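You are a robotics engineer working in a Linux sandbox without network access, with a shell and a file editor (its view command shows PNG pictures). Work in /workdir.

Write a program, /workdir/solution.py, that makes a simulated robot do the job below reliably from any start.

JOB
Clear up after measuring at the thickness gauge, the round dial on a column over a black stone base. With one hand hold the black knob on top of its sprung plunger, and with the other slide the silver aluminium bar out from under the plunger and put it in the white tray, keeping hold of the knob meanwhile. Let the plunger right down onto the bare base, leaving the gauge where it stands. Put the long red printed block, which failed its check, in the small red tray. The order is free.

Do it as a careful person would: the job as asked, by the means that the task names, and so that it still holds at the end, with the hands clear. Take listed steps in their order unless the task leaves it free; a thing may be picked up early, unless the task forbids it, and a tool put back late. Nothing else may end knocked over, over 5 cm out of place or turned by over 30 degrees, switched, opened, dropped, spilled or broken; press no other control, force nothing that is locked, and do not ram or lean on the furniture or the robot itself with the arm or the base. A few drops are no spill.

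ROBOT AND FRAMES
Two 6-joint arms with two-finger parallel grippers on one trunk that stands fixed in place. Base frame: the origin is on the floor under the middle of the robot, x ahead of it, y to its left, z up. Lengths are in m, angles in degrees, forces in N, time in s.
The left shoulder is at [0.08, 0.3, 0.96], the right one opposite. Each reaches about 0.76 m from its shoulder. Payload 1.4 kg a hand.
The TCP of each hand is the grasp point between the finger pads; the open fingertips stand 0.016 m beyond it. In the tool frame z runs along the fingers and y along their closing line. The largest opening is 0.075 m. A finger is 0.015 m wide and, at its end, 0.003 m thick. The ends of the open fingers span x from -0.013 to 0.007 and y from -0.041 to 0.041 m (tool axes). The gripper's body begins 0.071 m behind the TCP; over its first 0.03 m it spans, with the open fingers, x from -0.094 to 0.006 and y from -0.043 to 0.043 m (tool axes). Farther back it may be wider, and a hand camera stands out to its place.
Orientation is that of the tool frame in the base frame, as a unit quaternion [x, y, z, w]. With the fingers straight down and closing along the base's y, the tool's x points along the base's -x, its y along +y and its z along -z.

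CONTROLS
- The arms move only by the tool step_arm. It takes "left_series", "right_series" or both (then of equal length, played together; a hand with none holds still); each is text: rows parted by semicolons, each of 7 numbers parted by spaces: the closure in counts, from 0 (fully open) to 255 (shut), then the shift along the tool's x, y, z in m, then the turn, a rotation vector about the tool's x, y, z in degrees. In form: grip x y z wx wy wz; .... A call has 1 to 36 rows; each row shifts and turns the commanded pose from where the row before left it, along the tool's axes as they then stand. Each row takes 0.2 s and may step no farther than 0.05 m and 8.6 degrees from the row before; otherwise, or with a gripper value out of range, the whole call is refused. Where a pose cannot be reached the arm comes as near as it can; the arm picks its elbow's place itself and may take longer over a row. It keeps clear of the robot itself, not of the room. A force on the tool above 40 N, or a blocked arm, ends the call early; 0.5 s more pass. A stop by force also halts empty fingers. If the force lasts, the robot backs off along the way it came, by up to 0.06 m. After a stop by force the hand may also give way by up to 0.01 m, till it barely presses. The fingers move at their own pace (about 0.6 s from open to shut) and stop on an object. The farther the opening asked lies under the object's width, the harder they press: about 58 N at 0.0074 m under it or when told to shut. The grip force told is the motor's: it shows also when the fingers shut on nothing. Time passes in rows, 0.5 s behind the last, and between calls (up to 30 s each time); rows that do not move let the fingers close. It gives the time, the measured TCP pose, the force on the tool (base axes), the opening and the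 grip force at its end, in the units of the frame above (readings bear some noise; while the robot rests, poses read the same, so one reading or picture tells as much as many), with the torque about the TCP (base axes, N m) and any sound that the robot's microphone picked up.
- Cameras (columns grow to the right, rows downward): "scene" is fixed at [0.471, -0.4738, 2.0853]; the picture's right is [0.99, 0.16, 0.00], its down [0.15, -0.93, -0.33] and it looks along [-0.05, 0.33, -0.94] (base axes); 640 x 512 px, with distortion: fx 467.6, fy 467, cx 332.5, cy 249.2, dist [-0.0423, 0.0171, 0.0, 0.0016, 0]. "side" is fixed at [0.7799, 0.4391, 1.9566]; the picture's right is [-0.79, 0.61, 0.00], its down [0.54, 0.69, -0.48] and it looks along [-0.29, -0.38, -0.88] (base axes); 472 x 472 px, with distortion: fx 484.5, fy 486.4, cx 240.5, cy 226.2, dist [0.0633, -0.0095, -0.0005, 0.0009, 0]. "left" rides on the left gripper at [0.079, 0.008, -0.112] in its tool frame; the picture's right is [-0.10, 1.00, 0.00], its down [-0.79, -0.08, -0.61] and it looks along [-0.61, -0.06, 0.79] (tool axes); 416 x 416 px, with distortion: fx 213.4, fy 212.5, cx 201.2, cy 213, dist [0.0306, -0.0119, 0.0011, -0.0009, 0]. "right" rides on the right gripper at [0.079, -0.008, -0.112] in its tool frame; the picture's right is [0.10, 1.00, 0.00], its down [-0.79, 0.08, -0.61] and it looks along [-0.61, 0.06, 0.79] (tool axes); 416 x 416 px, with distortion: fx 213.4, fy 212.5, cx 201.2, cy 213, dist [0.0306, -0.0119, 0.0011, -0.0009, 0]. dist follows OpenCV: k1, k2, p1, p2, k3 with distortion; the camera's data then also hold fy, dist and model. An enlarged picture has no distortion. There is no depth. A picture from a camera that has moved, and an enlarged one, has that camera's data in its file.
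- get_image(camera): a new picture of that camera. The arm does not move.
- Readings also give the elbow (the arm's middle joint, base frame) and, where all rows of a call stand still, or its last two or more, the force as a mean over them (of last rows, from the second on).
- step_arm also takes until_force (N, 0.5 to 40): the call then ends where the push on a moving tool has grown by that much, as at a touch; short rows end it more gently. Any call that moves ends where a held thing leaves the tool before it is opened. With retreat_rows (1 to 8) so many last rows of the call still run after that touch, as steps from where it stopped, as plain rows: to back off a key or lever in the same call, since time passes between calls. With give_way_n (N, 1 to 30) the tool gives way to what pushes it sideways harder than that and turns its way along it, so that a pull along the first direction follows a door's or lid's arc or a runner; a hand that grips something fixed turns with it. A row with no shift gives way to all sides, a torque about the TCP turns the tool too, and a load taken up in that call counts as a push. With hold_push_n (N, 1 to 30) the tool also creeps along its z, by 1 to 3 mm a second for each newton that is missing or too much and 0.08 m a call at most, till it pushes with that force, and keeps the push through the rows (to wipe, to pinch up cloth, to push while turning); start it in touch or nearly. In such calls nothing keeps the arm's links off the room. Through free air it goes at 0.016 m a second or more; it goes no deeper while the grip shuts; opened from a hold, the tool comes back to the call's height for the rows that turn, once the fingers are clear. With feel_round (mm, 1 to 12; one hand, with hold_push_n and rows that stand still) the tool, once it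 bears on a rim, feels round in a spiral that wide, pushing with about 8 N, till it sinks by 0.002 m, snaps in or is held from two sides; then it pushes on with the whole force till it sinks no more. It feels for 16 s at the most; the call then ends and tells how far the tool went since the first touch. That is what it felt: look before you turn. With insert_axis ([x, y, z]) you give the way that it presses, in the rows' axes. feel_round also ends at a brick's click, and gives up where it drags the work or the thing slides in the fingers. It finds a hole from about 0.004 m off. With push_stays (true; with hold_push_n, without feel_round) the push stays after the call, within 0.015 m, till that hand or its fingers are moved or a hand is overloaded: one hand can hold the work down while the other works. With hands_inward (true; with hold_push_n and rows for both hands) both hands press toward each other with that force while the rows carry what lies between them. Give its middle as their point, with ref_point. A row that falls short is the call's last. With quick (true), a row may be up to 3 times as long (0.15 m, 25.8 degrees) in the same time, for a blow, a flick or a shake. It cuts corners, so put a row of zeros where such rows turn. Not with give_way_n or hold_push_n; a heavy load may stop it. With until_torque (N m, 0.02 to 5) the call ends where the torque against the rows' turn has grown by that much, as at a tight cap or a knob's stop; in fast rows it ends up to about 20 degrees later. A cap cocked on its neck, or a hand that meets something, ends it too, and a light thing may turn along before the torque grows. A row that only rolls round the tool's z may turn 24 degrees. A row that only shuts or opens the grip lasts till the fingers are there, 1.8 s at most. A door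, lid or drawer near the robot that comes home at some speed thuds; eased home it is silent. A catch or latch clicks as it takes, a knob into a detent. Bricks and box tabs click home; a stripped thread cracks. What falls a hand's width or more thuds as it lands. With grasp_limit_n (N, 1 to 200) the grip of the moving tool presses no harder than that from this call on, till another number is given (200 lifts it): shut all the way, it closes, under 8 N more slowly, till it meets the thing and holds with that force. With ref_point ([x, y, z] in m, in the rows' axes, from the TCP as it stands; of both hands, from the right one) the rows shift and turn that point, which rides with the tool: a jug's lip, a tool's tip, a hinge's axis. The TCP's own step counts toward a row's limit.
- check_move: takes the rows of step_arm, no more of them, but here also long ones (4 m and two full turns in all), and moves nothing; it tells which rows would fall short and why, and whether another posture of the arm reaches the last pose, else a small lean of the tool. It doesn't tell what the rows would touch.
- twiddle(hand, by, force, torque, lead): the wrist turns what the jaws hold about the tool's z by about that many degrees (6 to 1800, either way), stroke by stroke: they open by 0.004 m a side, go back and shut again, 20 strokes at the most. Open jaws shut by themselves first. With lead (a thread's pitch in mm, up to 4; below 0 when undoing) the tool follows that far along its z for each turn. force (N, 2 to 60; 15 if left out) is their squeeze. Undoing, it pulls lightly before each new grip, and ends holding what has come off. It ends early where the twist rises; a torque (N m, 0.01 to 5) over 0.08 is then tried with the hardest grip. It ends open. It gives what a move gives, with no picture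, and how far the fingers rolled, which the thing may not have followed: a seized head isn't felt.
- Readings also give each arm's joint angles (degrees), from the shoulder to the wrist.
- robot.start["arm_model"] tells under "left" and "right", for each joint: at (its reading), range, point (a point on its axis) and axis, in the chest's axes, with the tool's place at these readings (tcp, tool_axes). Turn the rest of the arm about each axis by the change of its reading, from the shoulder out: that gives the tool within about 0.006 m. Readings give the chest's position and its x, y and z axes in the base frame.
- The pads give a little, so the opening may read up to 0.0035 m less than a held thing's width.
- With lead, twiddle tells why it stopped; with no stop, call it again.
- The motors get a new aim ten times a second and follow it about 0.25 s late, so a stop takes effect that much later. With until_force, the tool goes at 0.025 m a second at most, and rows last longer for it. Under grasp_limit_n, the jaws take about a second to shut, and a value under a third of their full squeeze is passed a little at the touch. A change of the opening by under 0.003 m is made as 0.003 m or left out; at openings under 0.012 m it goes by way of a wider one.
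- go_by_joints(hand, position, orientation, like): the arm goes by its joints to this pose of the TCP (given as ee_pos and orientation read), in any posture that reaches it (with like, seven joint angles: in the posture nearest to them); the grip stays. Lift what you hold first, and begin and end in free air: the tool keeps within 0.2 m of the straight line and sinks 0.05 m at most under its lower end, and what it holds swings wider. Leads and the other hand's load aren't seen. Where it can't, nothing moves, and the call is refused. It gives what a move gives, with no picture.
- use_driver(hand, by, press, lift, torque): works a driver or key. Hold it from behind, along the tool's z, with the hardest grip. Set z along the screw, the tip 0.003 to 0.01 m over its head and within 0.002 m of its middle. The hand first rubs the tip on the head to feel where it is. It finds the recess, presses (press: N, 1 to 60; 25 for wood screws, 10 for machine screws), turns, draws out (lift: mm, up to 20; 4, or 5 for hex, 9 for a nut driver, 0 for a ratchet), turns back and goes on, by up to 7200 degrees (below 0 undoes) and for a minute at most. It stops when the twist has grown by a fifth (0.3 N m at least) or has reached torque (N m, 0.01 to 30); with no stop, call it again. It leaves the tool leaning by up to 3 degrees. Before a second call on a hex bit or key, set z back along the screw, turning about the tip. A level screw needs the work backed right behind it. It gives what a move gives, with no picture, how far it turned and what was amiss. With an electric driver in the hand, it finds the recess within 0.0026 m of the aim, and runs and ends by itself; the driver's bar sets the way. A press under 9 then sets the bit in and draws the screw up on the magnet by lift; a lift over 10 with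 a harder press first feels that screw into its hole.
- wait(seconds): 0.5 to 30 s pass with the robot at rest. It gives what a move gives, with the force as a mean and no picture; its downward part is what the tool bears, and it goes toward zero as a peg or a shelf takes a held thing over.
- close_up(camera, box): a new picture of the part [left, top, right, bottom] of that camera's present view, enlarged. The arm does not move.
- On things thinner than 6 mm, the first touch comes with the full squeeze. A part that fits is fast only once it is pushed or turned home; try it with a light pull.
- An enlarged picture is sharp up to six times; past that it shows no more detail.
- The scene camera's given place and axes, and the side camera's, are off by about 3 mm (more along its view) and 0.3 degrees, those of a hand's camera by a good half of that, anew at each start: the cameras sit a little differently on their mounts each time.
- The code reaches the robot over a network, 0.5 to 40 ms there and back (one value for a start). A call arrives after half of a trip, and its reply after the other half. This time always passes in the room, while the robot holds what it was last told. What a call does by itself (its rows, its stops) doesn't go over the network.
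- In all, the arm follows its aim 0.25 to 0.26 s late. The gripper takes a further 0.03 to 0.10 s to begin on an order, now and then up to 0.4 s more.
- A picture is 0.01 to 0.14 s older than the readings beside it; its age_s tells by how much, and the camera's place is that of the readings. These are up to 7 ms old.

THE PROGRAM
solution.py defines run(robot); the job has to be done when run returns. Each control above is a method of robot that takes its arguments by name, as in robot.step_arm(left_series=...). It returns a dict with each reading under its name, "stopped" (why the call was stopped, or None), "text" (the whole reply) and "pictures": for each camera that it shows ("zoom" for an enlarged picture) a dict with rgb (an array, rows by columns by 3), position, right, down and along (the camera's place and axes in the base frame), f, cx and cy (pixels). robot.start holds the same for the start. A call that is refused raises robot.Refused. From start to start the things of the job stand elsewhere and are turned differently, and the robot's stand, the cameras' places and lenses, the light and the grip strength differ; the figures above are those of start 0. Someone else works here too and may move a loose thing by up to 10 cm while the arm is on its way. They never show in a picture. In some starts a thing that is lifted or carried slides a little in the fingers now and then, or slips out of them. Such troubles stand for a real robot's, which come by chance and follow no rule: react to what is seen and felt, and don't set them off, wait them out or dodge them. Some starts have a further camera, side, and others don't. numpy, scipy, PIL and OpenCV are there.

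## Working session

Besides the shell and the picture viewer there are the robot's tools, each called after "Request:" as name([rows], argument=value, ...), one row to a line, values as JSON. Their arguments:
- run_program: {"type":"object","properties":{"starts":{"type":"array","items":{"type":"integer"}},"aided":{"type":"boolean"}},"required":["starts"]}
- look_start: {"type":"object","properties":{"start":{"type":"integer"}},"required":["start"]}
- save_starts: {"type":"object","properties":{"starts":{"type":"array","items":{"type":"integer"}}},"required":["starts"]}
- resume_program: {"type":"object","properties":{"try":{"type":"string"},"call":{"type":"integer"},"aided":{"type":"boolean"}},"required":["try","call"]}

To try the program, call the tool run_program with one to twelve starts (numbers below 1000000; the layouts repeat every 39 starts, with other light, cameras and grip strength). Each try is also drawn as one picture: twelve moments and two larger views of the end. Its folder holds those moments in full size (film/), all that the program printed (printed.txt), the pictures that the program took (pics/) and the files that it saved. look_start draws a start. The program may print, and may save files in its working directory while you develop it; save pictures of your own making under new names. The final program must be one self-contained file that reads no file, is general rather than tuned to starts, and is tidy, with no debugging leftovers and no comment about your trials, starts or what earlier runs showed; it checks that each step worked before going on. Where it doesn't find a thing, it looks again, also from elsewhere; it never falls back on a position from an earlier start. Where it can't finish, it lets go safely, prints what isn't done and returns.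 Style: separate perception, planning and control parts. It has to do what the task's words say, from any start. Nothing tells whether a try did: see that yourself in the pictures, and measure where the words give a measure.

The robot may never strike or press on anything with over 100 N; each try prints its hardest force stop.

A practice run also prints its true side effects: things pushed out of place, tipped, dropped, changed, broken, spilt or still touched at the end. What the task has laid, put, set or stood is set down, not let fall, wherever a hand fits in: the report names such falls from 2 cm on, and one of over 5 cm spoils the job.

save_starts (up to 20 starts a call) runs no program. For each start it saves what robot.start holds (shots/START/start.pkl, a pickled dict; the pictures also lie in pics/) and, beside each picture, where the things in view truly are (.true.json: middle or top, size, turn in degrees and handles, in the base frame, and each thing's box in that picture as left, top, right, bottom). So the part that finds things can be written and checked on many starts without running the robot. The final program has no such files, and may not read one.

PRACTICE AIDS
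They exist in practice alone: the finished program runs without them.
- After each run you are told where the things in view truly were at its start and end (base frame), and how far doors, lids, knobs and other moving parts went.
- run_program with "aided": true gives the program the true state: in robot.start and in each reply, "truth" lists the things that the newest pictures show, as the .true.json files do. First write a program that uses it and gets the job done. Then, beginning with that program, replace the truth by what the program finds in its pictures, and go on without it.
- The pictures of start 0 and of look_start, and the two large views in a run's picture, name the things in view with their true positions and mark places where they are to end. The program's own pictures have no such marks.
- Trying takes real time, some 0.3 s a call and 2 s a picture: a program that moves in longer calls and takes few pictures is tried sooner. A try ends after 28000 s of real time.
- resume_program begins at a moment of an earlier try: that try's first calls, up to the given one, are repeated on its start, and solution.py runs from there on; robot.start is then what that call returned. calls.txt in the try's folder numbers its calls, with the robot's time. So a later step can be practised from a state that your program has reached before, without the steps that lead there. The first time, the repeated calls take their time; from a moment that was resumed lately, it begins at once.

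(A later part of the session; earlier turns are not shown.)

```bash
cd /workdir/dev; cat src/45_plans.py
```

```text
# ======================================================================================
# Planning: where to look from, how to take hold and how to set down
# ======================================================================================

HOVER = 0.009                      # of fingers or load over what they are about to go down beside
GRIP_DEPTH = 0.013                 # of the fingertips under a thing's top
KNOB_LIFT = 0.012
HANDY, AWKWARD = 6.4, 8            # costs up to which a way of laying a thing down is planned, and kept
LET_GO = 0.005                     # how much wider than a thing the fingers open over a tray
SNUG = 0.004                       # play under which a thing goes into a tray nose first
PAD_SPAN = 0.027                   # length over which a slanting finger lies against a thing
WALL_GAP = 0.028                   # opening of the fingers that go down round a wall
SKEWS = (0, -10, 10, -20, 20, -30, 30)         # by which the fingers may meet a thing and turn it
COMFORT = np.array([6, 6, 14, 6, 6, 6])        # degrees of room at which a joint costs 1

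# tool: the tool's pose in the thing's frame.
Grasp = collections.namedtuple("Grasp", "tool width opening")
# The load's poses in the tray's frame as it passes the rim and as it is let go, and what the hand
# may miss them by, along its heading and across it.
Berth = collections.namedtuple("Berth", "entry release tolerance")


def strain(q):
    """Cost of a posture; it grows toward the ends of the joints' ranges."""
    if joint_room(q) < 2.5:
        return np.inf
    return ((COMFORT / (q - JOINT_LOW)) ** 2 + (COMFORT.min() / (JOINT_HIGH - q)) ** 2).sum()


def strain_over(arm, T, shift):
    """The greatest strain on motors or links in a pose and in that pose shifted."""
    return max(strain(model.joints(place)) for model in (arm, Arm(arm.side)) for place in (T, shifted(T, shift)))


def crowding(gap, least=0.002):
    return (0.004 / gap) ** 2 if gap > least else np.inf


def cheapest(options, extra, floor=0.0):
    """The best of (cost, option) pairs and its whole cost; extra(option) is the part of the
    cost that is slow to work out, and seldom under the floor."""
    best, least = None, np.inf
    for cost, option in sorted(options, key=lambda pair: pair[0]):
        if cost + floor >= least:
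            break
        cost += extra(option)
        if cost < least:
            best, least = option, cost
    return best, least


def pinch(rotation, place, tips):
    """The tool with its pads over a place and its lowest fingertip at the given height."""
    lowest = (finger_points(FINGER[:2], 0, 1) @ rotation[2]).min()
    return pose(rotation, (*(place - rotation[:2] @ PAD), tips - lowest))


def viewpoint(arm, point, heading, pitch, space):
    """A posture with the fingers pointing at a point from a safe distance, about as given."""
    straight = (arm.heading_to(point) - heading + 180) % 360 - 180
    options = []
    for back, share, steepness in itertools.product((0.08, 0.1, 0.13, 0.16, 0.2), np.linspace(0, 1, 6), (0, -10, 10, -20)):
        rotation = tool_rotation(heading + share * straight, pitch + share * (50 - pitch) + steepness)
        T = pose(rotation, point - back * rotation[:, 2])
        options.append((strain_over(arm, T, 0.01 * Z) + 20 * back + share + abs(steepness) / 30, arm.joints(T)))
    hand = hand_spheres(OPEN)
    return cheapest(options, lambda q: crowding(space.clearance(arm, q, hand), 0.035))[0]


def gripped(thing, T, grasp):
    """A thing in the tool frame, once the fingers at T have shut on it and squared it up."""
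    skew = (yaw_of(thing.pose) - heading_and_pitch(T)[0] + 45) % 90 - 45
    load = inverse(T) @ swivel(apply(T, PAD), -skew) @ thing.pose
    return thing.at(shifted(load, -apply(load @ grasp.tool, PAD)[1] * Y))


def skewed(tool, width, skew, room):
    """A grasp that meets a thing askew by some degrees, with some room beside the fingers."""
    span = width / np.cos(np.radians(skew)) + PAD_SPAN * abs(np.tan(np.radians(skew)))
    return Grasp(swivel(apply(tool, PAD), skew) @ tool, width, min(span + room, OPEN))


def holds(thing):
    """Tool poses and widths for pinching a lying thing from above: across its length, or across
    its width at the middle or toward the nearer end."""
    length, width, height = thing.size
    for heading, pitch in itertools.product((0, 90, 180, 270), range(34, 125, 5)):
        span, offsets = (length, [0]) if heading % 180 else (width, [0, 0.27 * length] if pitch < 60 else [0])
        for offset in offsets if span < OPEN else ():
            yield pinch(tool_rotation(heading, pitch), -offset * turn(Z, heading)[:2, 0], height - GRIP_DEPTH), span


def approach(arm, thing, tool, width, space, skews=SKEWS):
    """The best grasp that leads to a hold, and its cost. That favours a square grasp with room
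    beside the fingers, a steep hand and the thing's middle."""
    options = []
    for skew in skews if width < OPEN - 0.02 else (0,):
        for room in (0.026,) if skew else (0.012, 0.026):
            grasp = skewed(tool, width, skew, room)
            options.append((strain_over(arm, thing.pose @ grasp.tool, 0.04 * Z) + (skew / 15) ** 2
                            + 0.008 / (grasp.opening - width), grasp))

    def crowded(grasp):
        hand = hand_spheres(grasp.opening, 0.005, 0.004)
        return crowding(space.clearance(arm, arm.joints(thing.pose @ grasp.tool), hand))

    best, cost = cheapest(options, crowded)
    return best, cost + ((heading_and_pitch(tool)[1] - 65) / 45) ** 2 + 20 * abs(apply(tool, PAD)[0])


def beds(kind, tray):
    """The ways in which a thing lies in the middle of a tray with play all round: (yaw, play)."""
    yaws = np.arange(0, 360, 3)
    plays = np.array([(tray.size[:2] / 2 - TRAY_WALL - np.abs(turn(Z, yaw)[:2, :2]) @ kind.size[:2] / 2).min()
                      for yaw in yaws])
    return [(yaw, play) for yaw, play in zip(yaws, plays) if play > 0.62 * plays.max()]


def berths(load, tray):
    """Ways to lower the load, whose pose is that in the tool frame, to the floor of a tray: its
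    pose there, the way back up, and the hand's tolerance. A snug fit is entered nose first and on
    a slant, so that the nose finds the wall."""
    by_ends = abs(load.pose[1, 0]) > 0.7
    for yaw, play in beds(load, tray):
        if play > SNUG:
            tilts, slant, tolerance = range(-20, 21, 5), 0, (min(play / 3, 0.003),) * 2
        elif by_ends:
            tilts, slant, tolerance = (0,), 0, (0.002, play / 3)
        else:
            tilts, slant, tolerance = (-12, 12), 0.5, (0.0017, 0.0013)
        for tilt in tilts:
            lying = load.at(pose(turn(Z, yaw) @ turn(Y, tilt)))
            nose = slant * np.sign(tilt) * turn(Z, yaw)[:, 0]
            place = (*-lying.middle[:2], TRAY_FLOOR - lying.corners()[:, 2].min())
            yield shifted(lying.pose, place + 0.018 * nose), Z - nose, tolerance


def placement(arm, load, width, tray, space, near=None):
    """The best berth in which the load is let go as low as the fingers can follow, and its cost."""
    to_tool, depth, options = inverse(load.pose), tray.size[2] - TRAY_FLOOR, []
    for lying, way, tolerance in berths(load, tray):
        T, up = tray.pose @ lying @ to_tool, tray.pose[:3, :3] @ way
        fall = load.at(lying).middle[2] - TRAY_FLOOR - load.size[2] / 2
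        cost = (strain_over(arm, T, depth * up + 2 * HOVER * Z) + fall / 0.008 + (0.0008 / min(tolerance)) ** 2
                + (min(heading_and_pitch(T)[1] - 55, 0) / 30) ** 2)
        options.append((cost + (0 if near is None else apart(T, near)[1] / 15), (T, up, lying, way, tolerance)))
    hand = hand_spheres(width + LET_GO, 0.003, 0.005)

    def rise(option):
        spheres, up = carried(option[0], hand), np.r_[option[1], 0]
        return next((height for height in np.arange(0, 0.017, 0.001)
                     if space.gaps(spheres + height * up).min() > 0.0025), np.inf)

    best, cost = cheapest(options, lambda option: rise(option) / 0.008)
    if best is None:
        return None, cost
    lying, way, tolerance = best[2:]
    return Berth(shifted(lying, depth * way), shifted(lying, rise(best) * way), tolerance), cost


def free_spots(thing, space, origin):
    """Poses on the bench near the origin that keep a thing apart from all others."""
    beside = apply(inverse(space.bench), origin)[1]
    for x, y in itertools.product((0.06, 0.09, 0.13), beside + np.linspace(-0.25, 0.25, 11)):
        spot = space.bench @ pose(place=(x, y, 0))
        if all(other.distance(spot[None, :3, 3])[0] > thing.size[0] / 2 + 0.02 for other in space.things):
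            yield from (spot @ pose(turn(Z, yaw)) for yaw in range(0, 360, 15))


def stopover(arm, load, tray, space, origin):
    """The tool's pose for setting its load down on the bench, near the origin, and its cost. If
    there is a tray, the load has to lie so that it can be taken anew in a way that serves for that."""
    suited = [(tool, width) for tool, width in (holds(load) if tray else ())
              if placement(arm, load.at(inverse(tool)), width, tray, space)[1] < HANDY]
    if tray and not suited:
        return None, np.inf
    hand = hand_spheres(OPEN, padding=0.004)
    leanings = {tilt: load.at(pose()).tipped(Y, tilt).pose @ inverse(load.pose) for tilt in (0, -8, 8, -16, 16)}
    options = [(strain_over(arm, spot @ tool, 0.03 * Z) + 4 * np.linalg.norm(spot[:2, 3] - origin[:2]) + abs(tilt) / 4,
                (spot, spot @ tool)) for spot in free_spots(load, space, origin) for tilt, tool in leanings.items()]

    def extra(option):
        spot, T = option
        if space.clearance(arm, arm.joints(T), hand) < 0.003:
            return np.inf
        return min((approach(arm, load.at(spot), *hold, space, (0,))[1] for hold in suited), default=0)

    best, cost = cheapest(options, extra, 2.5)
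    return best and best[1], cost


def grasps(arm, thing, space):
    """All ways of taking a lying thing: their cost, the grasp, and the thing in the tool frame."""
    for tool, width in holds(thing):
        grasp, cost = approach(arm, thing, tool, width, space)
        if grasp:
            yield cost, grasp, thing.at(inverse(tool))


def choose_grasp(arm, thing, tray, space, near=None):
    """The best grasp that also serves to lay the thing in the tray; failing that, the best one
    that serves for a stopover; or None."""
    options = [(cost + (0 if near is None else apart(thing.pose @ grasp.tool, near)[1] / 15), (grasp, load))
               for cost, grasp, load in grasps(arm, thing, space)]

    def direct(option):
        cost = placement(arm, option[1], option[0].width, tray, space)[1]
        return cost if cost < HANDY else np.inf

    best, least = cheapest(options, direct)
    for cost, (grasp, load) in sorted(options, key=lambda pair: pair[0])[:3]:
        if least > cost + AWKWARD and stopover(arm, load, tray, space, thing.middle)[1] < np.inf:
            return grasp
    return best and best[0]


def knob_grasp(arm, plunger, space):
    """The tool's pose for holding the knob, in the plunger's frame, and its cost."""
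    knob = apply(plunger.pose, KNOB_HEIGHT * Z)
    options = []
    for swing, pitch in itertools.product((0, -15, 15, -30, 30), (15, 5, 25, -5)):
        rotation = tool_rotation(arm.heading_to(knob) + swing, pitch)
        T = pose(rotation, knob - rotation @ (PAD / 2))
        options.append((max(strain_over(arm, T, KNOB_LIFT * Z), strain_over(arm, T, -BAR.size[2] * Z))
                        + abs(swing) / 60 + abs(pitch - 15) / 60, T))
    hand = hand_spheres(OPEN)
    best, cost = cheapest(options, lambda T: crowding(space.clearance(arm, arm.joints(T), hand) / 4))
    return (None if best is None else inverse(plunger.pose) @ best), cost


def last_rest(bar, gauge, way):
    """The shift that draws the bar this way as far as the gauge's base still bears it, or None
    if it is about there."""
    bounds = gauge.size[:2] / 2 - 0.012
    wanted = apply(inverse(gauge.pose), bar.middle + 0.1 * way)
    shift = apply(gauge.pose, (*np.clip(wanted[:2], -bounds, bounds), wanted[2])) - bar.middle
    return shift if np.linalg.norm(shift) > 0.012 else None


def end_grasp(arm, bar, gauge, space):
    """A grasp of the bar from its nearer end, and its cost. Where the arm cannot line up with the
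    bar, it is askew. The grasp that is kept for the tray is as far in as there is room for."""
    end = np.sign((arm.root - bar.middle) @ bar.pose[:3, 0])
    heading = 90 + 90 * end
    swing = np.clip((arm.heading_to(bar.middle) - yaw_of(bar.pose) - heading + 180) % 360 - 180, -42, 42)
    care = 1.0 if (bar.middle - gauge.middle) @ bar.pose[:3, 0] * end > 0.025 else 0.3
    options = []
    for pitch, inset, share in itertools.product(range(8, 52, 2), np.arange(0.012, 0.05, 0.004), (0, 0.4, 0.7, 0.85, 1)):
        tool = pinch(tool_rotation(heading, pitch), np.array([end * (bar.size[0] / 2 - inset), 0]), 0.005)
        grasp = skewed(tool, bar.size[1], share * swing, 0.02)
        T = bar.pose @ grasp.tool
        poise = 25 * (0.05 - inset) + min((pitch - 39) ** 2 / 64, abs(pitch - 39) / 8)
        options.append((strain_over(arm, T, 0.05 * np.cross(Z, T[:3, 1])) + 8 * share + care * poise, grasp))

    def extra(grasp):
        T, hand = bar.pose @ grasp.tool, hand_spheres(grasp.opening, 0.005)
        beside = (hand[:, 3] == 0) & (apply(grasp.tool, hand[:, :3])[:, 2] < bar.size[2])
        gaps = [space.gaps(carried(backed(T, way), hand[~beside])).min() for way in (0, 0.03, 0.06)]
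        return 4 * crowding(min(gaps)) + crowding(space.clearance(arm, arm.joints(T), hand)) / 10

    return cheapest(options, extra)


def extraction(arm, bar, gauge, space):
    """The cost of taking the bar off the gauge, its last grasp, and the bar in the tool frame."""
    total = 0.0
    for _ in range(2):
        grasp, cost = end_grasp(arm, bar, gauge, space)
        if grasp is None:
            return np.inf, None, None
        T = bar.pose @ grasp.tool
        load, total = gripped(bar, T, grasp), total + cost
        shift = last_rest(load.at(T @ load.pose), gauge, np.cross(Z, T[:3, 1]))
        if shift is None:
            break
        bar = load.at(shifted(T, shift) @ load.pose)
    return total, grasp, load


# ======================================================================================
# Planning: sliding a tray within reach
# ======================================================================================

def in_place(T, home):
    """Whether a tray has gone so little from its place that it may be left there."""
    distance, angle = apart(T, home)
    return distance < 0.042 and angle < 25


def wall_holds(tray):
    """Tool poses for pinching a wall of a tray from above, some way in from its nearer end, with
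    their costs."""
    for heading, side in itertools.product((0, 90, 180, 270), (-1, 1)):
        rotation = turn(Z, heading)[:2, :2]
        along, across = np.abs(tray.size[:2] @ rotation) / 2
        for pitch, (inset, depth) in itertools.product(range(27, 90, 6), ((0.024, 0.007), (0.028, 0.007), (0.036, 0.012))):
            place = rotation @ (inset - along, side * (across - TRAY_WALL / 2))
            yield 0.014 / depth + ((pitch - 65) / 45) ** 2, pinch(tool_rotation(heading, pitch), place, tray.size[2] - depth)


def wall_grasp(arm, tray, goal, space):
    """The best grasp of a wall for sliding a tray to the goal, and its cost."""
    options, hand, crowded = [], hand_spheres(WALL_GAP, 0.003, 0.003), space.including(tray)
    for cost, tool in wall_holds(tray):
        cost += strain_over(arm, goal @ tool, 0.03 * Z)
        for skew in (0, -15, 15, -30, 30) if cost < np.inf else ():
            first = swivel(apply(tool, PAD), skew) @ tool
            options.append((cost + strain_over(arm, tray.pose @ first, 0.03 * Z) + (skew / 25) ** 2, (first, tool)))

    def extra(option):
        first, last = arm.joints(tray.pose @ option[0]), arm.joints(goal @ option[1])
        return crowding(crowded.clearance(arm, first, hand)) + crowding(space.clearance(arm, last, hand))

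    best, cost = cheapest(options, extra)
    return best and Grasp(best[0], TRAY_WALL, WALL_GAP), cost


def slides_freely(tray, goal, space):
    """Whether a tray stays on the bench and apart from other things on its way to the goal."""
    rim = along_outline(*tray.size[:2] / 2, 0.005, 0.01, 0.01)[:, :3]

    def room(T):
        points = apply(T, rim)
        return min(apply(inverse(space.bench), points)[:, 0].min(),
                   *(thing.distance(points).min() for thing in space.things))

    return min(room(between(tray.pose, goal, share)) for share in (0.25, 0.5, 0.75, 1)) > min(room(tray.pose), 0.01) - 0.001


def tray_places(arm, tray, home, loads, space):
    """Poses near its home in which a tray serves for one of the loads, as grasps() gives them,
    with their costs. A tray that its load fills has to stay in place: it could not be slid back."""
    snug = beds(loads[0][2], tray)[0][1] < SNUG
    for distance, bearing, spin in itertools.product((0.02, 0.035, 0.08, 0.11, 0.14), (0, -25, 25), range(-44, 45, 11)):
        way = -turn(Z, arm.heading_to(home[:3, 3]) + bearing)[:, 0]
        T = shifted(swivel(home[:3, 3], spin) @ home, distance * way)
        if (in_place(T, home) or not snug) and slides_freely(tray, T, space):
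            there = space.including(tray.at(T))
            laying = [(cost, placement(arm, load, grasp.width, tray.at(T), there)[1]) for cost, grasp, load in loads]
            cost = min((sum(pair) for pair in laying if pair[1] < HANDY), default=np.inf)
            yield cost + 3 * distance + abs(spin) / 200 + 3 * (not in_place(T, home)), T
```

```bash
cd /workdir/dev; cat src/10_geometry.py src/15_arm.py
```

```text
import collections
import contextlib
import itertools

import cv2
import numpy as np
from scipy.spatial.transform import Rotation

# ======================================================================================
# Geometry: poses, solids and the shapes of the things
# ======================================================================================

BENCH = 0.86                       # height of the bench top
X, Y, Z = np.eye(3)


def turn(axis, degrees):
    """Rotation matrix about a unit axis."""
    return cv2.Rodrigues(np.radians(degrees) * np.asarray(axis, float))[0]


def pose(rotation=np.eye(3), place=(0, 0, 0)):
    T = np.eye(4)
    T[:3, :3], T[:3, 3] = rotation, place
    return T


def standing(x, y, yaw, z=BENCH):
    return pose(turn(Z, yaw), (x, y, z))


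def inverse(T):
    return pose(T[:3, :3].T, -T[:3, :3].T @ T[:3, 3])


def apply(T, points):
    return np.asarray(points) @ T[:3, :3].T + T[:3, 3]


def shifted(T, shift):
    return pose(T[:3, :3], T[:3, 3] + shift)


def swivel(point, degrees, axis=Z):
    """A turn about a line through a point, by default the upright one."""
    rotation = turn(axis, degrees)
    return pose(rotation, point - rotation @ point)


def yaw_of(T):
    return np.degrees(np.arctan2(T[1, 0], T[0, 0]))


def difference(A, B):
    """The shift (m) and the rotation vector (degrees) that lead from A to B, in base axes."""
    spin = Rotation.from_matrix(B[:3, :3] @ A[:3, :3].T).as_rotvec()
    return B[:3, 3] - A[:3, 3], np.degrees(spin)


def apart(A, B):
    shift, spin = difference(A, B)
    return np.linalg.norm(shift), np.linalg.norm(spin)


def moved(T, shift, spin):
    return pose(turn(spin, 1) @ T[:3, :3], T[:3, 3] + shift)


def between(A, B, share):
    shift, spin = difference(A, B)
    return moved(A, share * shift, share * spin)


def along_line(a, b, spacing):
    """Evenly spread points on a line, each with the line's direction."""
    a, b = np.asarray(a, float), np.asarray(b, float)
    length = np.linalg.norm(b - a)
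    count = max(1, int(length / spacing))
    points = a + np.outer((np.arange(count) + 0.5) / count, b - a)
    return np.hstack([points, np.tile((b - a) / length, (count, 1))])


def along_outline(half_x, half_y, radius, z, spacing):
    """Points and directions round a level rectangle with rounded corners (or a circle)."""
    samples = []
    cx, cy = half_x - radius, half_y - radius
    centres = np.array([(cx, cy, z), (-cx, cy, z), (-cx, -cy, z), (cx, -cy, z)])
    count = max(1, int(radius * np.pi / 2 / spacing))
    for k in range(4):
        angle = (k + (np.arange(count) + 0.5) / count) * np.pi / 2
        out = np.stack([np.cos(angle), np.sin(angle), 0 * angle], 1)
        samples.append(np.hstack([centres[k] + radius * out, np.cross(Z, out)]))
        side = radius * turn(Z, 90 * (k + 1))[:, 0]
        a, b = centres[k] + side, centres[(k + 1) % 4] + side
        if np.linalg.norm(b - a) > spacing:
            samples.append(along_line(a, b, spacing))
    return np.vstack(samples)


class Box:
    """A box, given by its extents in the frame of its thing, or in a frame set in that."""

    def __init__(self, x, y, z, drawn=True, frame=np.eye(4)):
        extent = np.array([x, y, z], float)
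        self.frame = frame @ pose(place=extent.mean(1))
        self.half = (extent[:, 1] - extent[:, 0]) / 2
        self.drawn = drawn

    def corners(self):
        return apply(self.frame, self.half * list(itertools.product((-1, 1), repeat=3)))

    def excess(self, p):
        return np.abs(p) - self.half

    def distance(self, points):
        over = self.excess(apply(inverse(self.frame), points))
        return np.linalg.norm(np.maximum(over, 0), axis=1) + np.minimum(over.max(1), 0)

    def passage(self, eye, rays, half):
        """Where rays from the eye enter and leave, as shares of their length."""
        a, b = (-half - eye) / rays, (half - eye) / rays
        return np.minimum(a, b).max(1), np.maximum(a, b).min(1)

    def hides(self, eye, points):
        to_own = inverse(self.frame)
        eye = apply(to_own, eye)
        rays = apply(to_own, points) - eye + 1e-9
        enter, leave = self.passage(eye, rays, np.maximum(self.half - 0.0003, 0.0002))
        return (enter < leave) & (enter < 1) & (leave > 0)

    def own_edges(self, eye, spacing):
        lines = []
        for axis in range(3):
            for signs in itertools.product((-1, 1), repeat=2):
                middle = np.insert(signs, axis, 0) * self.half
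                reach = np.eye(3)[axis] * max(self.half[axis] - 0.0015, 0.0005)
                lines.append(along_line(middle - reach, middle + reach, spacing))
        return np.vstack(lines)

    def edges(self, eye, spacing):
        own = self.own_edges(apply(inverse(self.frame), eye), spacing)
        return np.hstack([apply(self.frame, own[:, :3]), own[:, 3:] @ self.frame[:3, :3].T])


class Cylinder(Box):
    """A cylinder, upright unless it is given another rotation."""

    def __init__(self, centre, radius, length, rotation=np.eye(3)):
        self.frame = pose(rotation, centre)
        self.half = np.array([radius, radius, length / 2])
        self.drawn = True

    def excess(self, p):
        return np.stack([np.hypot(p[:, 0], p[:, 1]), np.abs(p[:, 2])], 1) - self.half[1:]

    def passage(self, eye, rays, half):
        enter, leave = super().passage(eye, rays, half)
        a, b = (rays[:, :2] ** 2).sum(1), rays[:, :2] @ eye[:2]
        root = np.sqrt(np.maximum(b * b - a * (eye[:2] @ eye[:2] - half[0] ** 2), 0))
        return np.maximum(enter, (-b - root) / a), np.minimum(leave, (-b + root) / a)

    def own_edges(self, eye, spacing):
        radius, _, end = self.half
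        lines = [along_outline(radius, radius, radius, z, spacing) for z in (-end, end)]
        away = np.hypot(eye[0], eye[1])
        if away > radius:
            for sign in (-1, 1):
                angle = np.arctan2(eye[1], eye[0]) + sign * np.arccos(radius / away)
                at = radius * np.array([np.cos(angle), np.sin(angle), 0])
                lines.append(along_line(at - end * Z, at + end * Z, spacing))
        return np.vstack(lines)


class Wire(Box):
    """A line through some points; it shows, but hides nothing."""

    def __init__(self, points):
        self.frame, self.points, self.drawn = pose(), points, True

    def hides(self, eye, points):
        return np.zeros(len(points), bool)

    def own_edges(self, eye, spacing):
        return np.vstack([along_line(a, b, spacing) for a, b in zip(self.points, self.points[1:])])


class Fillet:
    """A rounded edge that runs level round a rectangle with rounded corners."""

    def __init__(self, half_x, half_y, rounding, z, radius):
        self.outline, self.radius = (half_x - radius, half_y - radius, rounding - radius, z), radius

    def edges(self, eye, spacing):
        line = along_outline(*self.outline, spacing)
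        aside = np.cross(line[:, 3:], line[:, :3] - eye)
        aside = np.pad(self.radius * aside / np.linalg.norm(aside, axis=1, keepdims=True), ((0, 0), (0, 3)))
        return np.vstack([line + aside, line - aside]) if self.radius else line


class Flanks:
    """The upright silhouettes of a wall that runs round a rectangle with rounded corners."""

    def __init__(self, half_x, half_y, rounding, low, high):
        self.ring, self.rise = along_outline(half_x, half_y, rounding, low, 0.001)[:, :3], (high - low) * Z

    def edges(self, eye, spacing):
        rays = self.ring - eye
        bearing = np.arctan2(rays @ np.cross(Z, eye), -rays[:, :2] @ eye[:2])
        return np.vstack([along_line(at, at + self.rise, spacing)
                          for at in self.ring[[bearing.argmin(), bearing.argmax()]]])


class Thing:
    """Solids and further visible outlines, with a pose whose origin is the middle of the foot."""

    def __init__(self, name, colour, size, solids, outlines=()):
        self.name, self.colour, self.size = name, colour, np.array(size)
        self.solids, self.outlines = solids, list(outlines)
        self.pose = None

    def at(self, T):
        other = Thing(self.name, self.colour, self.size, self.solids, self.outlines)
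        other.pose = T
        return other

    @property
    def middle(self):
        return apply(self.pose, self.size[2] / 2 * Z)

    def resting(self, z=BENCH):
        """The thing as it would lie on a level surface right under it."""
        return self.at(standing(*self.middle[:2], yaw_of(self.pose), z))

    def tipped(self, axis, degrees):
        """The thing turned about one of its own axes, with its lowest corner as high as before."""
        other = self.at(swivel(self.middle, degrees, self.pose[:3, :3] @ axis) @ self.pose)
        return other.at(shifted(other.pose, (self.corners()[:, 2].min() - other.corners()[:, 2].min()) * Z))

    def corners(self):
        return apply(self.pose, np.vstack([solid.corners() for solid in self.solids]))

    def distance(self, points):
        own = apply(inverse(self.pose), points)
        return np.min([solid.distance(own) for solid in self.solids], axis=0)

    def hides(self, eye, points):
        to_own = inverse(self.pose)
        eye, own = apply(to_own, eye), apply(to_own, points)
        return np.any([solid.hides(eye, own) for solid in self.solids], axis=0)

    def edges(self, eye, spacing):
        """Points on all edges that could show from the eye, and the edges' directions there."""
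        eye = apply(inverse(self.pose), eye)
        parts = [solid for solid in self.solids if solid.drawn] + self.outlines
        own = np.vstack([part.edges(eye, spacing) for part in parts])
        return apply(self.pose, own[:, :3]), own[:, 3:] @ self.pose[:3, :3].T


def lies_in(thing, tray):
    """Whether a thing lies flat on the floor of a tray."""
    own = apply(inverse(tray.pose), thing.corners())
    return (np.abs(own[:, :2]) < tray.size[:2] / 2 + 0.002).all() and own[:, 2].max() < thing.size[2] + 0.01


def is_over(thing, other):
    """Whether the middle of a thing is over the footprint of another."""
    return bool((np.abs(apply(inverse(other.pose), thing.middle)[:2]) < other.size[:2] / 2).all())


def tray(name, colour, size, wall, rounding, foot, floor_shows):
    a, b, height = size[0] / 2, size[1] / 2, size[2]
    upright = (foot, height - wall / 4)
    solids = [Box((foot - a, a - foot), (foot - b, b - foot), (0, TRAY_FLOOR), False)]
    ring = np.array([(a, rounding - b), (a, b - rounding), (a - rounding, b), (rounding - a, b)])
    ring = np.vstack([ring, -ring])
    for start, (dx, dy) in zip(ring, np.roll(ring, -1, 0) - ring):
        frame = standing(*start, np.degrees(np.arctan2(dy, dx)), 0)
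        solids.append(Box((0, np.hypot(dx, dy)), (0, wall), upright, False, frame))
    outlines = [Fillet(a, b, rounding, height - wall / 2, wall / 2), Fillet(a, b, rounding, foot, foot),
                Flanks(a, b, rounding, *upright)]
    if floor_shows:
        outlines.append(Fillet(a - wall, b - wall, rounding - wall, TRAY_FLOOR, 0))
    return Thing(name, colour, size, solids, outlines)


def slotted_bar(length, width):
    """A square bar with a tapering slot along each side."""
    end, half = length / 2, width / 2
    side = half * np.array([(0, -1, 1), (0, -0.355, 1), (0, -0.2, 0.7), (0, 0.2, 0.7), (0, 0.355, 1)])
    profile = np.vstack([side @ turn(X, 90 * k) for k in range(4)]) + half * Z
    outlines = [Wire(np.vstack([profile, profile[:1]]) + x * X) for x in (-end, end)]
    outlines += [Wire([point - end * X, point + end * X]) for k, point in enumerate(profile) if k % 5 not in (2, 3)]
    return Thing("bar", "pale", (length, width, width), [Box((-end, end), (-half, half), (0, width), False)], outlines)


# The gauge's x points from the dial's face to the column. Its plunger is a thing of its
# own, with the origin under the foot.
STONE = 0.04                       # height of the gauge's base
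PLUNGER_X = -0.033
KNOB_HEIGHT = 0.2045               # of the knob's middle over the plunger's foot
KNOB_WIDTH = 0.022
PLUNGER_TRAVEL = 0.04
GAUGE = Thing("gauge", "black", (0.16, 0.11, 0.23), [
    Box((-0.08, 0.08), (-0.055, 0.055), (0, STONE)),
    Cylinder((0.056, 0, 0.135), 0.009, 0.19),                             # column
    Box((-0.021, 0.07), (-0.013, 0.013), (0.152, 0.1715)),                # arm
    Box((0.014, 0.046), (-0.011, 0.011), (0.17, 0.184), False),           # power switch
    Cylinder((-0.034, 0, 0.16), 0.0382, 0.026, turn(Y, 90)),              # dial
    Box((-0.0478, -0.047), (-0.0265, 0.0265), (0.16, 0.182)),             # display
    Box((-0.053, -0.047), (-0.009, 0.009), (0.137, 0.149), False)])       # zero button
PLUNGER = Thing("plunger", "black", (KNOB_WIDTH, KNOB_WIDTH, 0.214), [
    Cylinder((0, 0, 0.0015), 0.004, 0.003),
    Cylinder((0, 0, 0.1), 0.0023, 0.192),
    Cylinder((0, 0, KNOB_HEIGHT), 0.0109, 0.018)])
BAR = slotted_bar(0.12, 0.02)
BLOCK = Thing("block", "red", (0.07, 0.04, 0.025), [Box((-0.035, 0.035), (-0.02, 0.02), (0, 0.025))])
TRAY_WALL, TRAY_FLOOR = 0.0023, 0.003
WHITE_TRAY = tray("white tray", "pale", (0.13, 0.11, 0.0396), 0.0018, 0.0098, 0.0023, False)
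RED_TRAY = tray("red tray", "red", (0.08, 0.056, 0.026), TRAY_WALL, 0.0057, 0.0022, True)


# ======================================================================================
# Geometry: the arms
# ======================================================================================

JOINT_LOW = np.array([-148, -88, 15, -88, 2, -118.0])          # the elbow's: just short of straight
JOINT_HIGH = np.array([173, 118, 175, 88, 178, 118.0])
UPPER_ARM, FOREARM, WRIST = np.array([0, 0, 0.264]), np.array([0.245, 0, 0.06]), np.array([0.074, 0, 0])
SHOULDER_OFFSET = 0.02
WRIST_TO_TCP = np.array([0.044, 0, 0.1663])
LEVEL_TOOL = np.array([[0, 0, 1.0], [0, 1, 0], [-1, 0, 0]])    # fingers ahead, camera below
OPEN = 0.075
PAD = np.array([-0.002, 0, 0.008])                             # middle of the fingers' ends

# A finger's outline in the tool frame: x, z and its thickness there.
FINGER = 0.001 * np.array([(-9, 16, 3), (6, 16, 3), (7, 0, 5.5), (8, -10, 8), (9, -25, 15), (12, -42, 18),
                           (10, -70, 20), (-40, -70, 20), (-90, -70, 12), (-88, -55, 10), (-64, -45, 9),
                           (-44, -31, 7), (-31, -18, 5), (-16, 6, 4)])
# The rest of the hand as spheres in the tool frame: x, y, z and radius.
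PALM = 0.001 * np.array([(x, y, -82, 12) for x in (-83, -50, -17) for y in (-40, -14, 14, 40)]
                        + [(-44, 0, z, 32) for z in (-112, -138, -166)] + [(-86, 0, -105, 17)])
CAMERA_STALK = 0.001 * np.array([(x, 0, -123, 12) for x in (0, 20, 40, 60)]
                                + [(90, y, -123, 16) for y in (-9, 9)])
# The open fingers as a hand's camera sees them.
SILHOUETTE = 0.001 * np.array([(4.9, 52, -25.6), (5.6, 45, -10.5), (5.7, 40.1, 15.8), (5.3, 37.7, 15.6),
                               (-5, 37.6, 15.6), (-15.9, 37.8, 4.4), (-32.7, 38.4, -18.1)])
FINGERS = Thing("fingers", "black", (0, 0, 0), [Wire(SILHOUETTE * (1, side, 1)) for side in (-1, 1)])


def tool_rotation(heading, pitch, roll=0.0):
    """Fingers pointing along a compass heading, pitched down from the level, and rolled."""
    return turn(Z, heading) @ turn(Y, pitch) @ turn(X, roll) @ LEVEL_TOOL


def heading_and_pitch(T):
    """Of a tool whose fingers close along a level line."""
    ahead = np.cross(T[:3, 1], Z)
    return np.degrees([np.arctan2(ahead[1], ahead[0]), np.arctan2(-T[2, 2], T[:3, 2] @ ahead)])


def backed(T, distance):
    """A pose of such a tool moved level, against its heading."""
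    return shifted(T, distance * np.cross(Z, T[:3, 1]))


def finger_points(outline, opening, side):
    """The inner and outer face of one finger in the tool frame."""
    x, z, thickness = outline.T
    return np.vstack([np.stack([x, side * (opening / 2 + out * thickness), z], 1) for out in (0, 1)])


def as_spheres(points):
    return np.pad(points, ((0, 0), (0, 1)))


def hand_spheres(opening, spacing=0.009, padding=0.0):
    """The hand in the tool frame; the padding goes round all of it but the fingers."""
    rim = np.vstack([np.linspace(a, b, int(np.hypot(*(b - a)[:2]) / spacing) + 1, endpoint=False)
                     for a, b in zip(FINGER, np.roll(FINGER, -1, 0))])
    fingers = np.vstack([finger_points(rim, opening, side) for side in (-1, 1)])
    return np.vstack([as_spheres(fingers), np.vstack([PALM, CAMERA_STALK]) + (0, 0, 0, padding)])


def carried(T, spheres):
    return np.hstack([apply(T, spheres[:, :3]), spheres[:, 3:]])


class Arm:
    """Kinematics of one arm; joint angles are the six moving ones as read, in degrees. Its
    errors are the six joints' offsets, a shift of the whole arm and a turn of the tool."""

    def __init__(self, side, errors=np.zeros(12)):
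        self.side, self.errors = side, errors
        self.mirror = -1 if side == "left" else 1
        self.root = np.array([0.06, -0.3 * self.mirror, 0.96]) + errors[6:9]
        self.skew = turn(errors[9:], 1)

    def links(self, q):
        """Shoulder, elbow, the wrist's two joints, the wrist motor's axis, and the tool's pose."""
        q = q + self.errors[:6]
        R = turn(Z, self.mirror * q[0])
        shoulder = self.root + SHOULDER_OFFSET * R[:, 0]
        elbow = shoulder + R @ turn(Y, q[1]) @ UPPER_ARM
        bend = elbow + R @ turn(Y, q[1] + q[2] - 90) @ FOREARM
        R = R @ turn(Y, q[1] + q[2] + q[3] - 90)
        wrist = bend + R @ WRIST
        tool = R @ turn(Z, self.mirror * (90 - q[4])) @ turn(X, self.mirror * q[5]) @ LEVEL_TOOL
        return shoulder, elbow, bend, wrist, R[:, 2], pose(tool @ self.skew, wrist + tool @ WRIST_TO_TCP)

    def tool(self, q):
        return self.links(q)[-1]

    def joints(self, T):
        """The joint angles for a pose of the tool; where the arm is too short, the elbow's is out of range."""
        tool = T[:3, :3] @ self.skew.T
        wrist = T[:3, 3] - tool @ WRIST_TO_TCP - self.root
        heading = np.degrees(np.arctan2(wrist[1], wrist[0]))
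        N = turn(Z, -heading) @ tool @ LEVEL_TOOL.T
        pitch, swing = np.arctan2(-N[2, 0], N[0, 0]), np.arcsin(np.clip(N[1, 0], -1, 1))
        out = np.hypot(*wrist[:2]) - SHOULDER_OFFSET - WRIST[0] * np.cos(pitch)
        up = wrist[2] + WRIST[0] * np.sin(pitch)
        a, b = np.linalg.norm(UPPER_ARM), np.linalg.norm(FOREARM)
        cosine = (out * out + up * up - a * a - b * b) / (2 * a * b)
        fold = np.arccos(np.clip(cosine, -1, 1)) - max(cosine - 1, 0)
        lean = np.arctan2(out, up) - np.arctan2(b * np.sin(fold), a + b * np.cos(fold))
        elbow = fold + np.arctan2(FOREARM[2], FOREARM[0])
        q = np.degrees([0, lean, elbow, pitch - lean - elbow + np.pi / 2, np.pi / 2 - self.mirror * swing,
                        self.mirror * np.arctan2(-N[1, 2], N[1, 1])])
        q[0] = self.mirror * heading
        return q - self.errors[:6]

    def link_angles(self, q):
        """The angles at which the links truly stand while the motors read q."""
        return Arm(self.side).joints(self.tool(q))

    def nudged(self, q, goal, weights, steps):
        """Joint angles near q that bring the tool closer to a goal. The weights rate what it
        misses the goal by, the steps are changes of the joints that count as much."""
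        def miss(angles):
            return weights @ np.concatenate(difference(self.tool(angles), goal))

        now = miss(q)
        slopes = np.array([(now - miss(q + 0.1 * step)) / 0.1 for step in np.diag(steps)]).T
        return q + steps * np.linalg.solve(slopes.T @ slopes + np.eye(6), slopes.T @ now)

    def heading_to(self, point):
        return np.degrees(np.arctan2(*(point - self.root)[1::-1]))

    def link_spheres(self, q):
        """Spheres round the arm from the shoulder to the wrist."""
        shoulder, elbow, bend, wrist, motor, _ = self.links(q)
        centres = np.vstack([np.linspace(shoulder, elbow, 6), np.linspace(elbow, bend, 7)[1:],
                             (bend + wrist) / 2, wrist + 0.056 * motor])
        return np.hstack([centres, np.array([[0.045] * 4 + [0.055] * 4 + [0.042] * 4 + [0.042, 0.04]]).T])

    def spheres(self, q, hand):
        """Spheres round the whole arm; hand holds those of the hand, in the tool frame."""
        return np.vstack([carried(self.tool(q), hand), self.link_spheres(q)])


def joint_room(q):
    """Degrees left to the nearest end of a joint's range."""
    return -np.inf if q is None else min((q - JOINT_LOW).min(), (JOINT_HIGH - q).min())
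```

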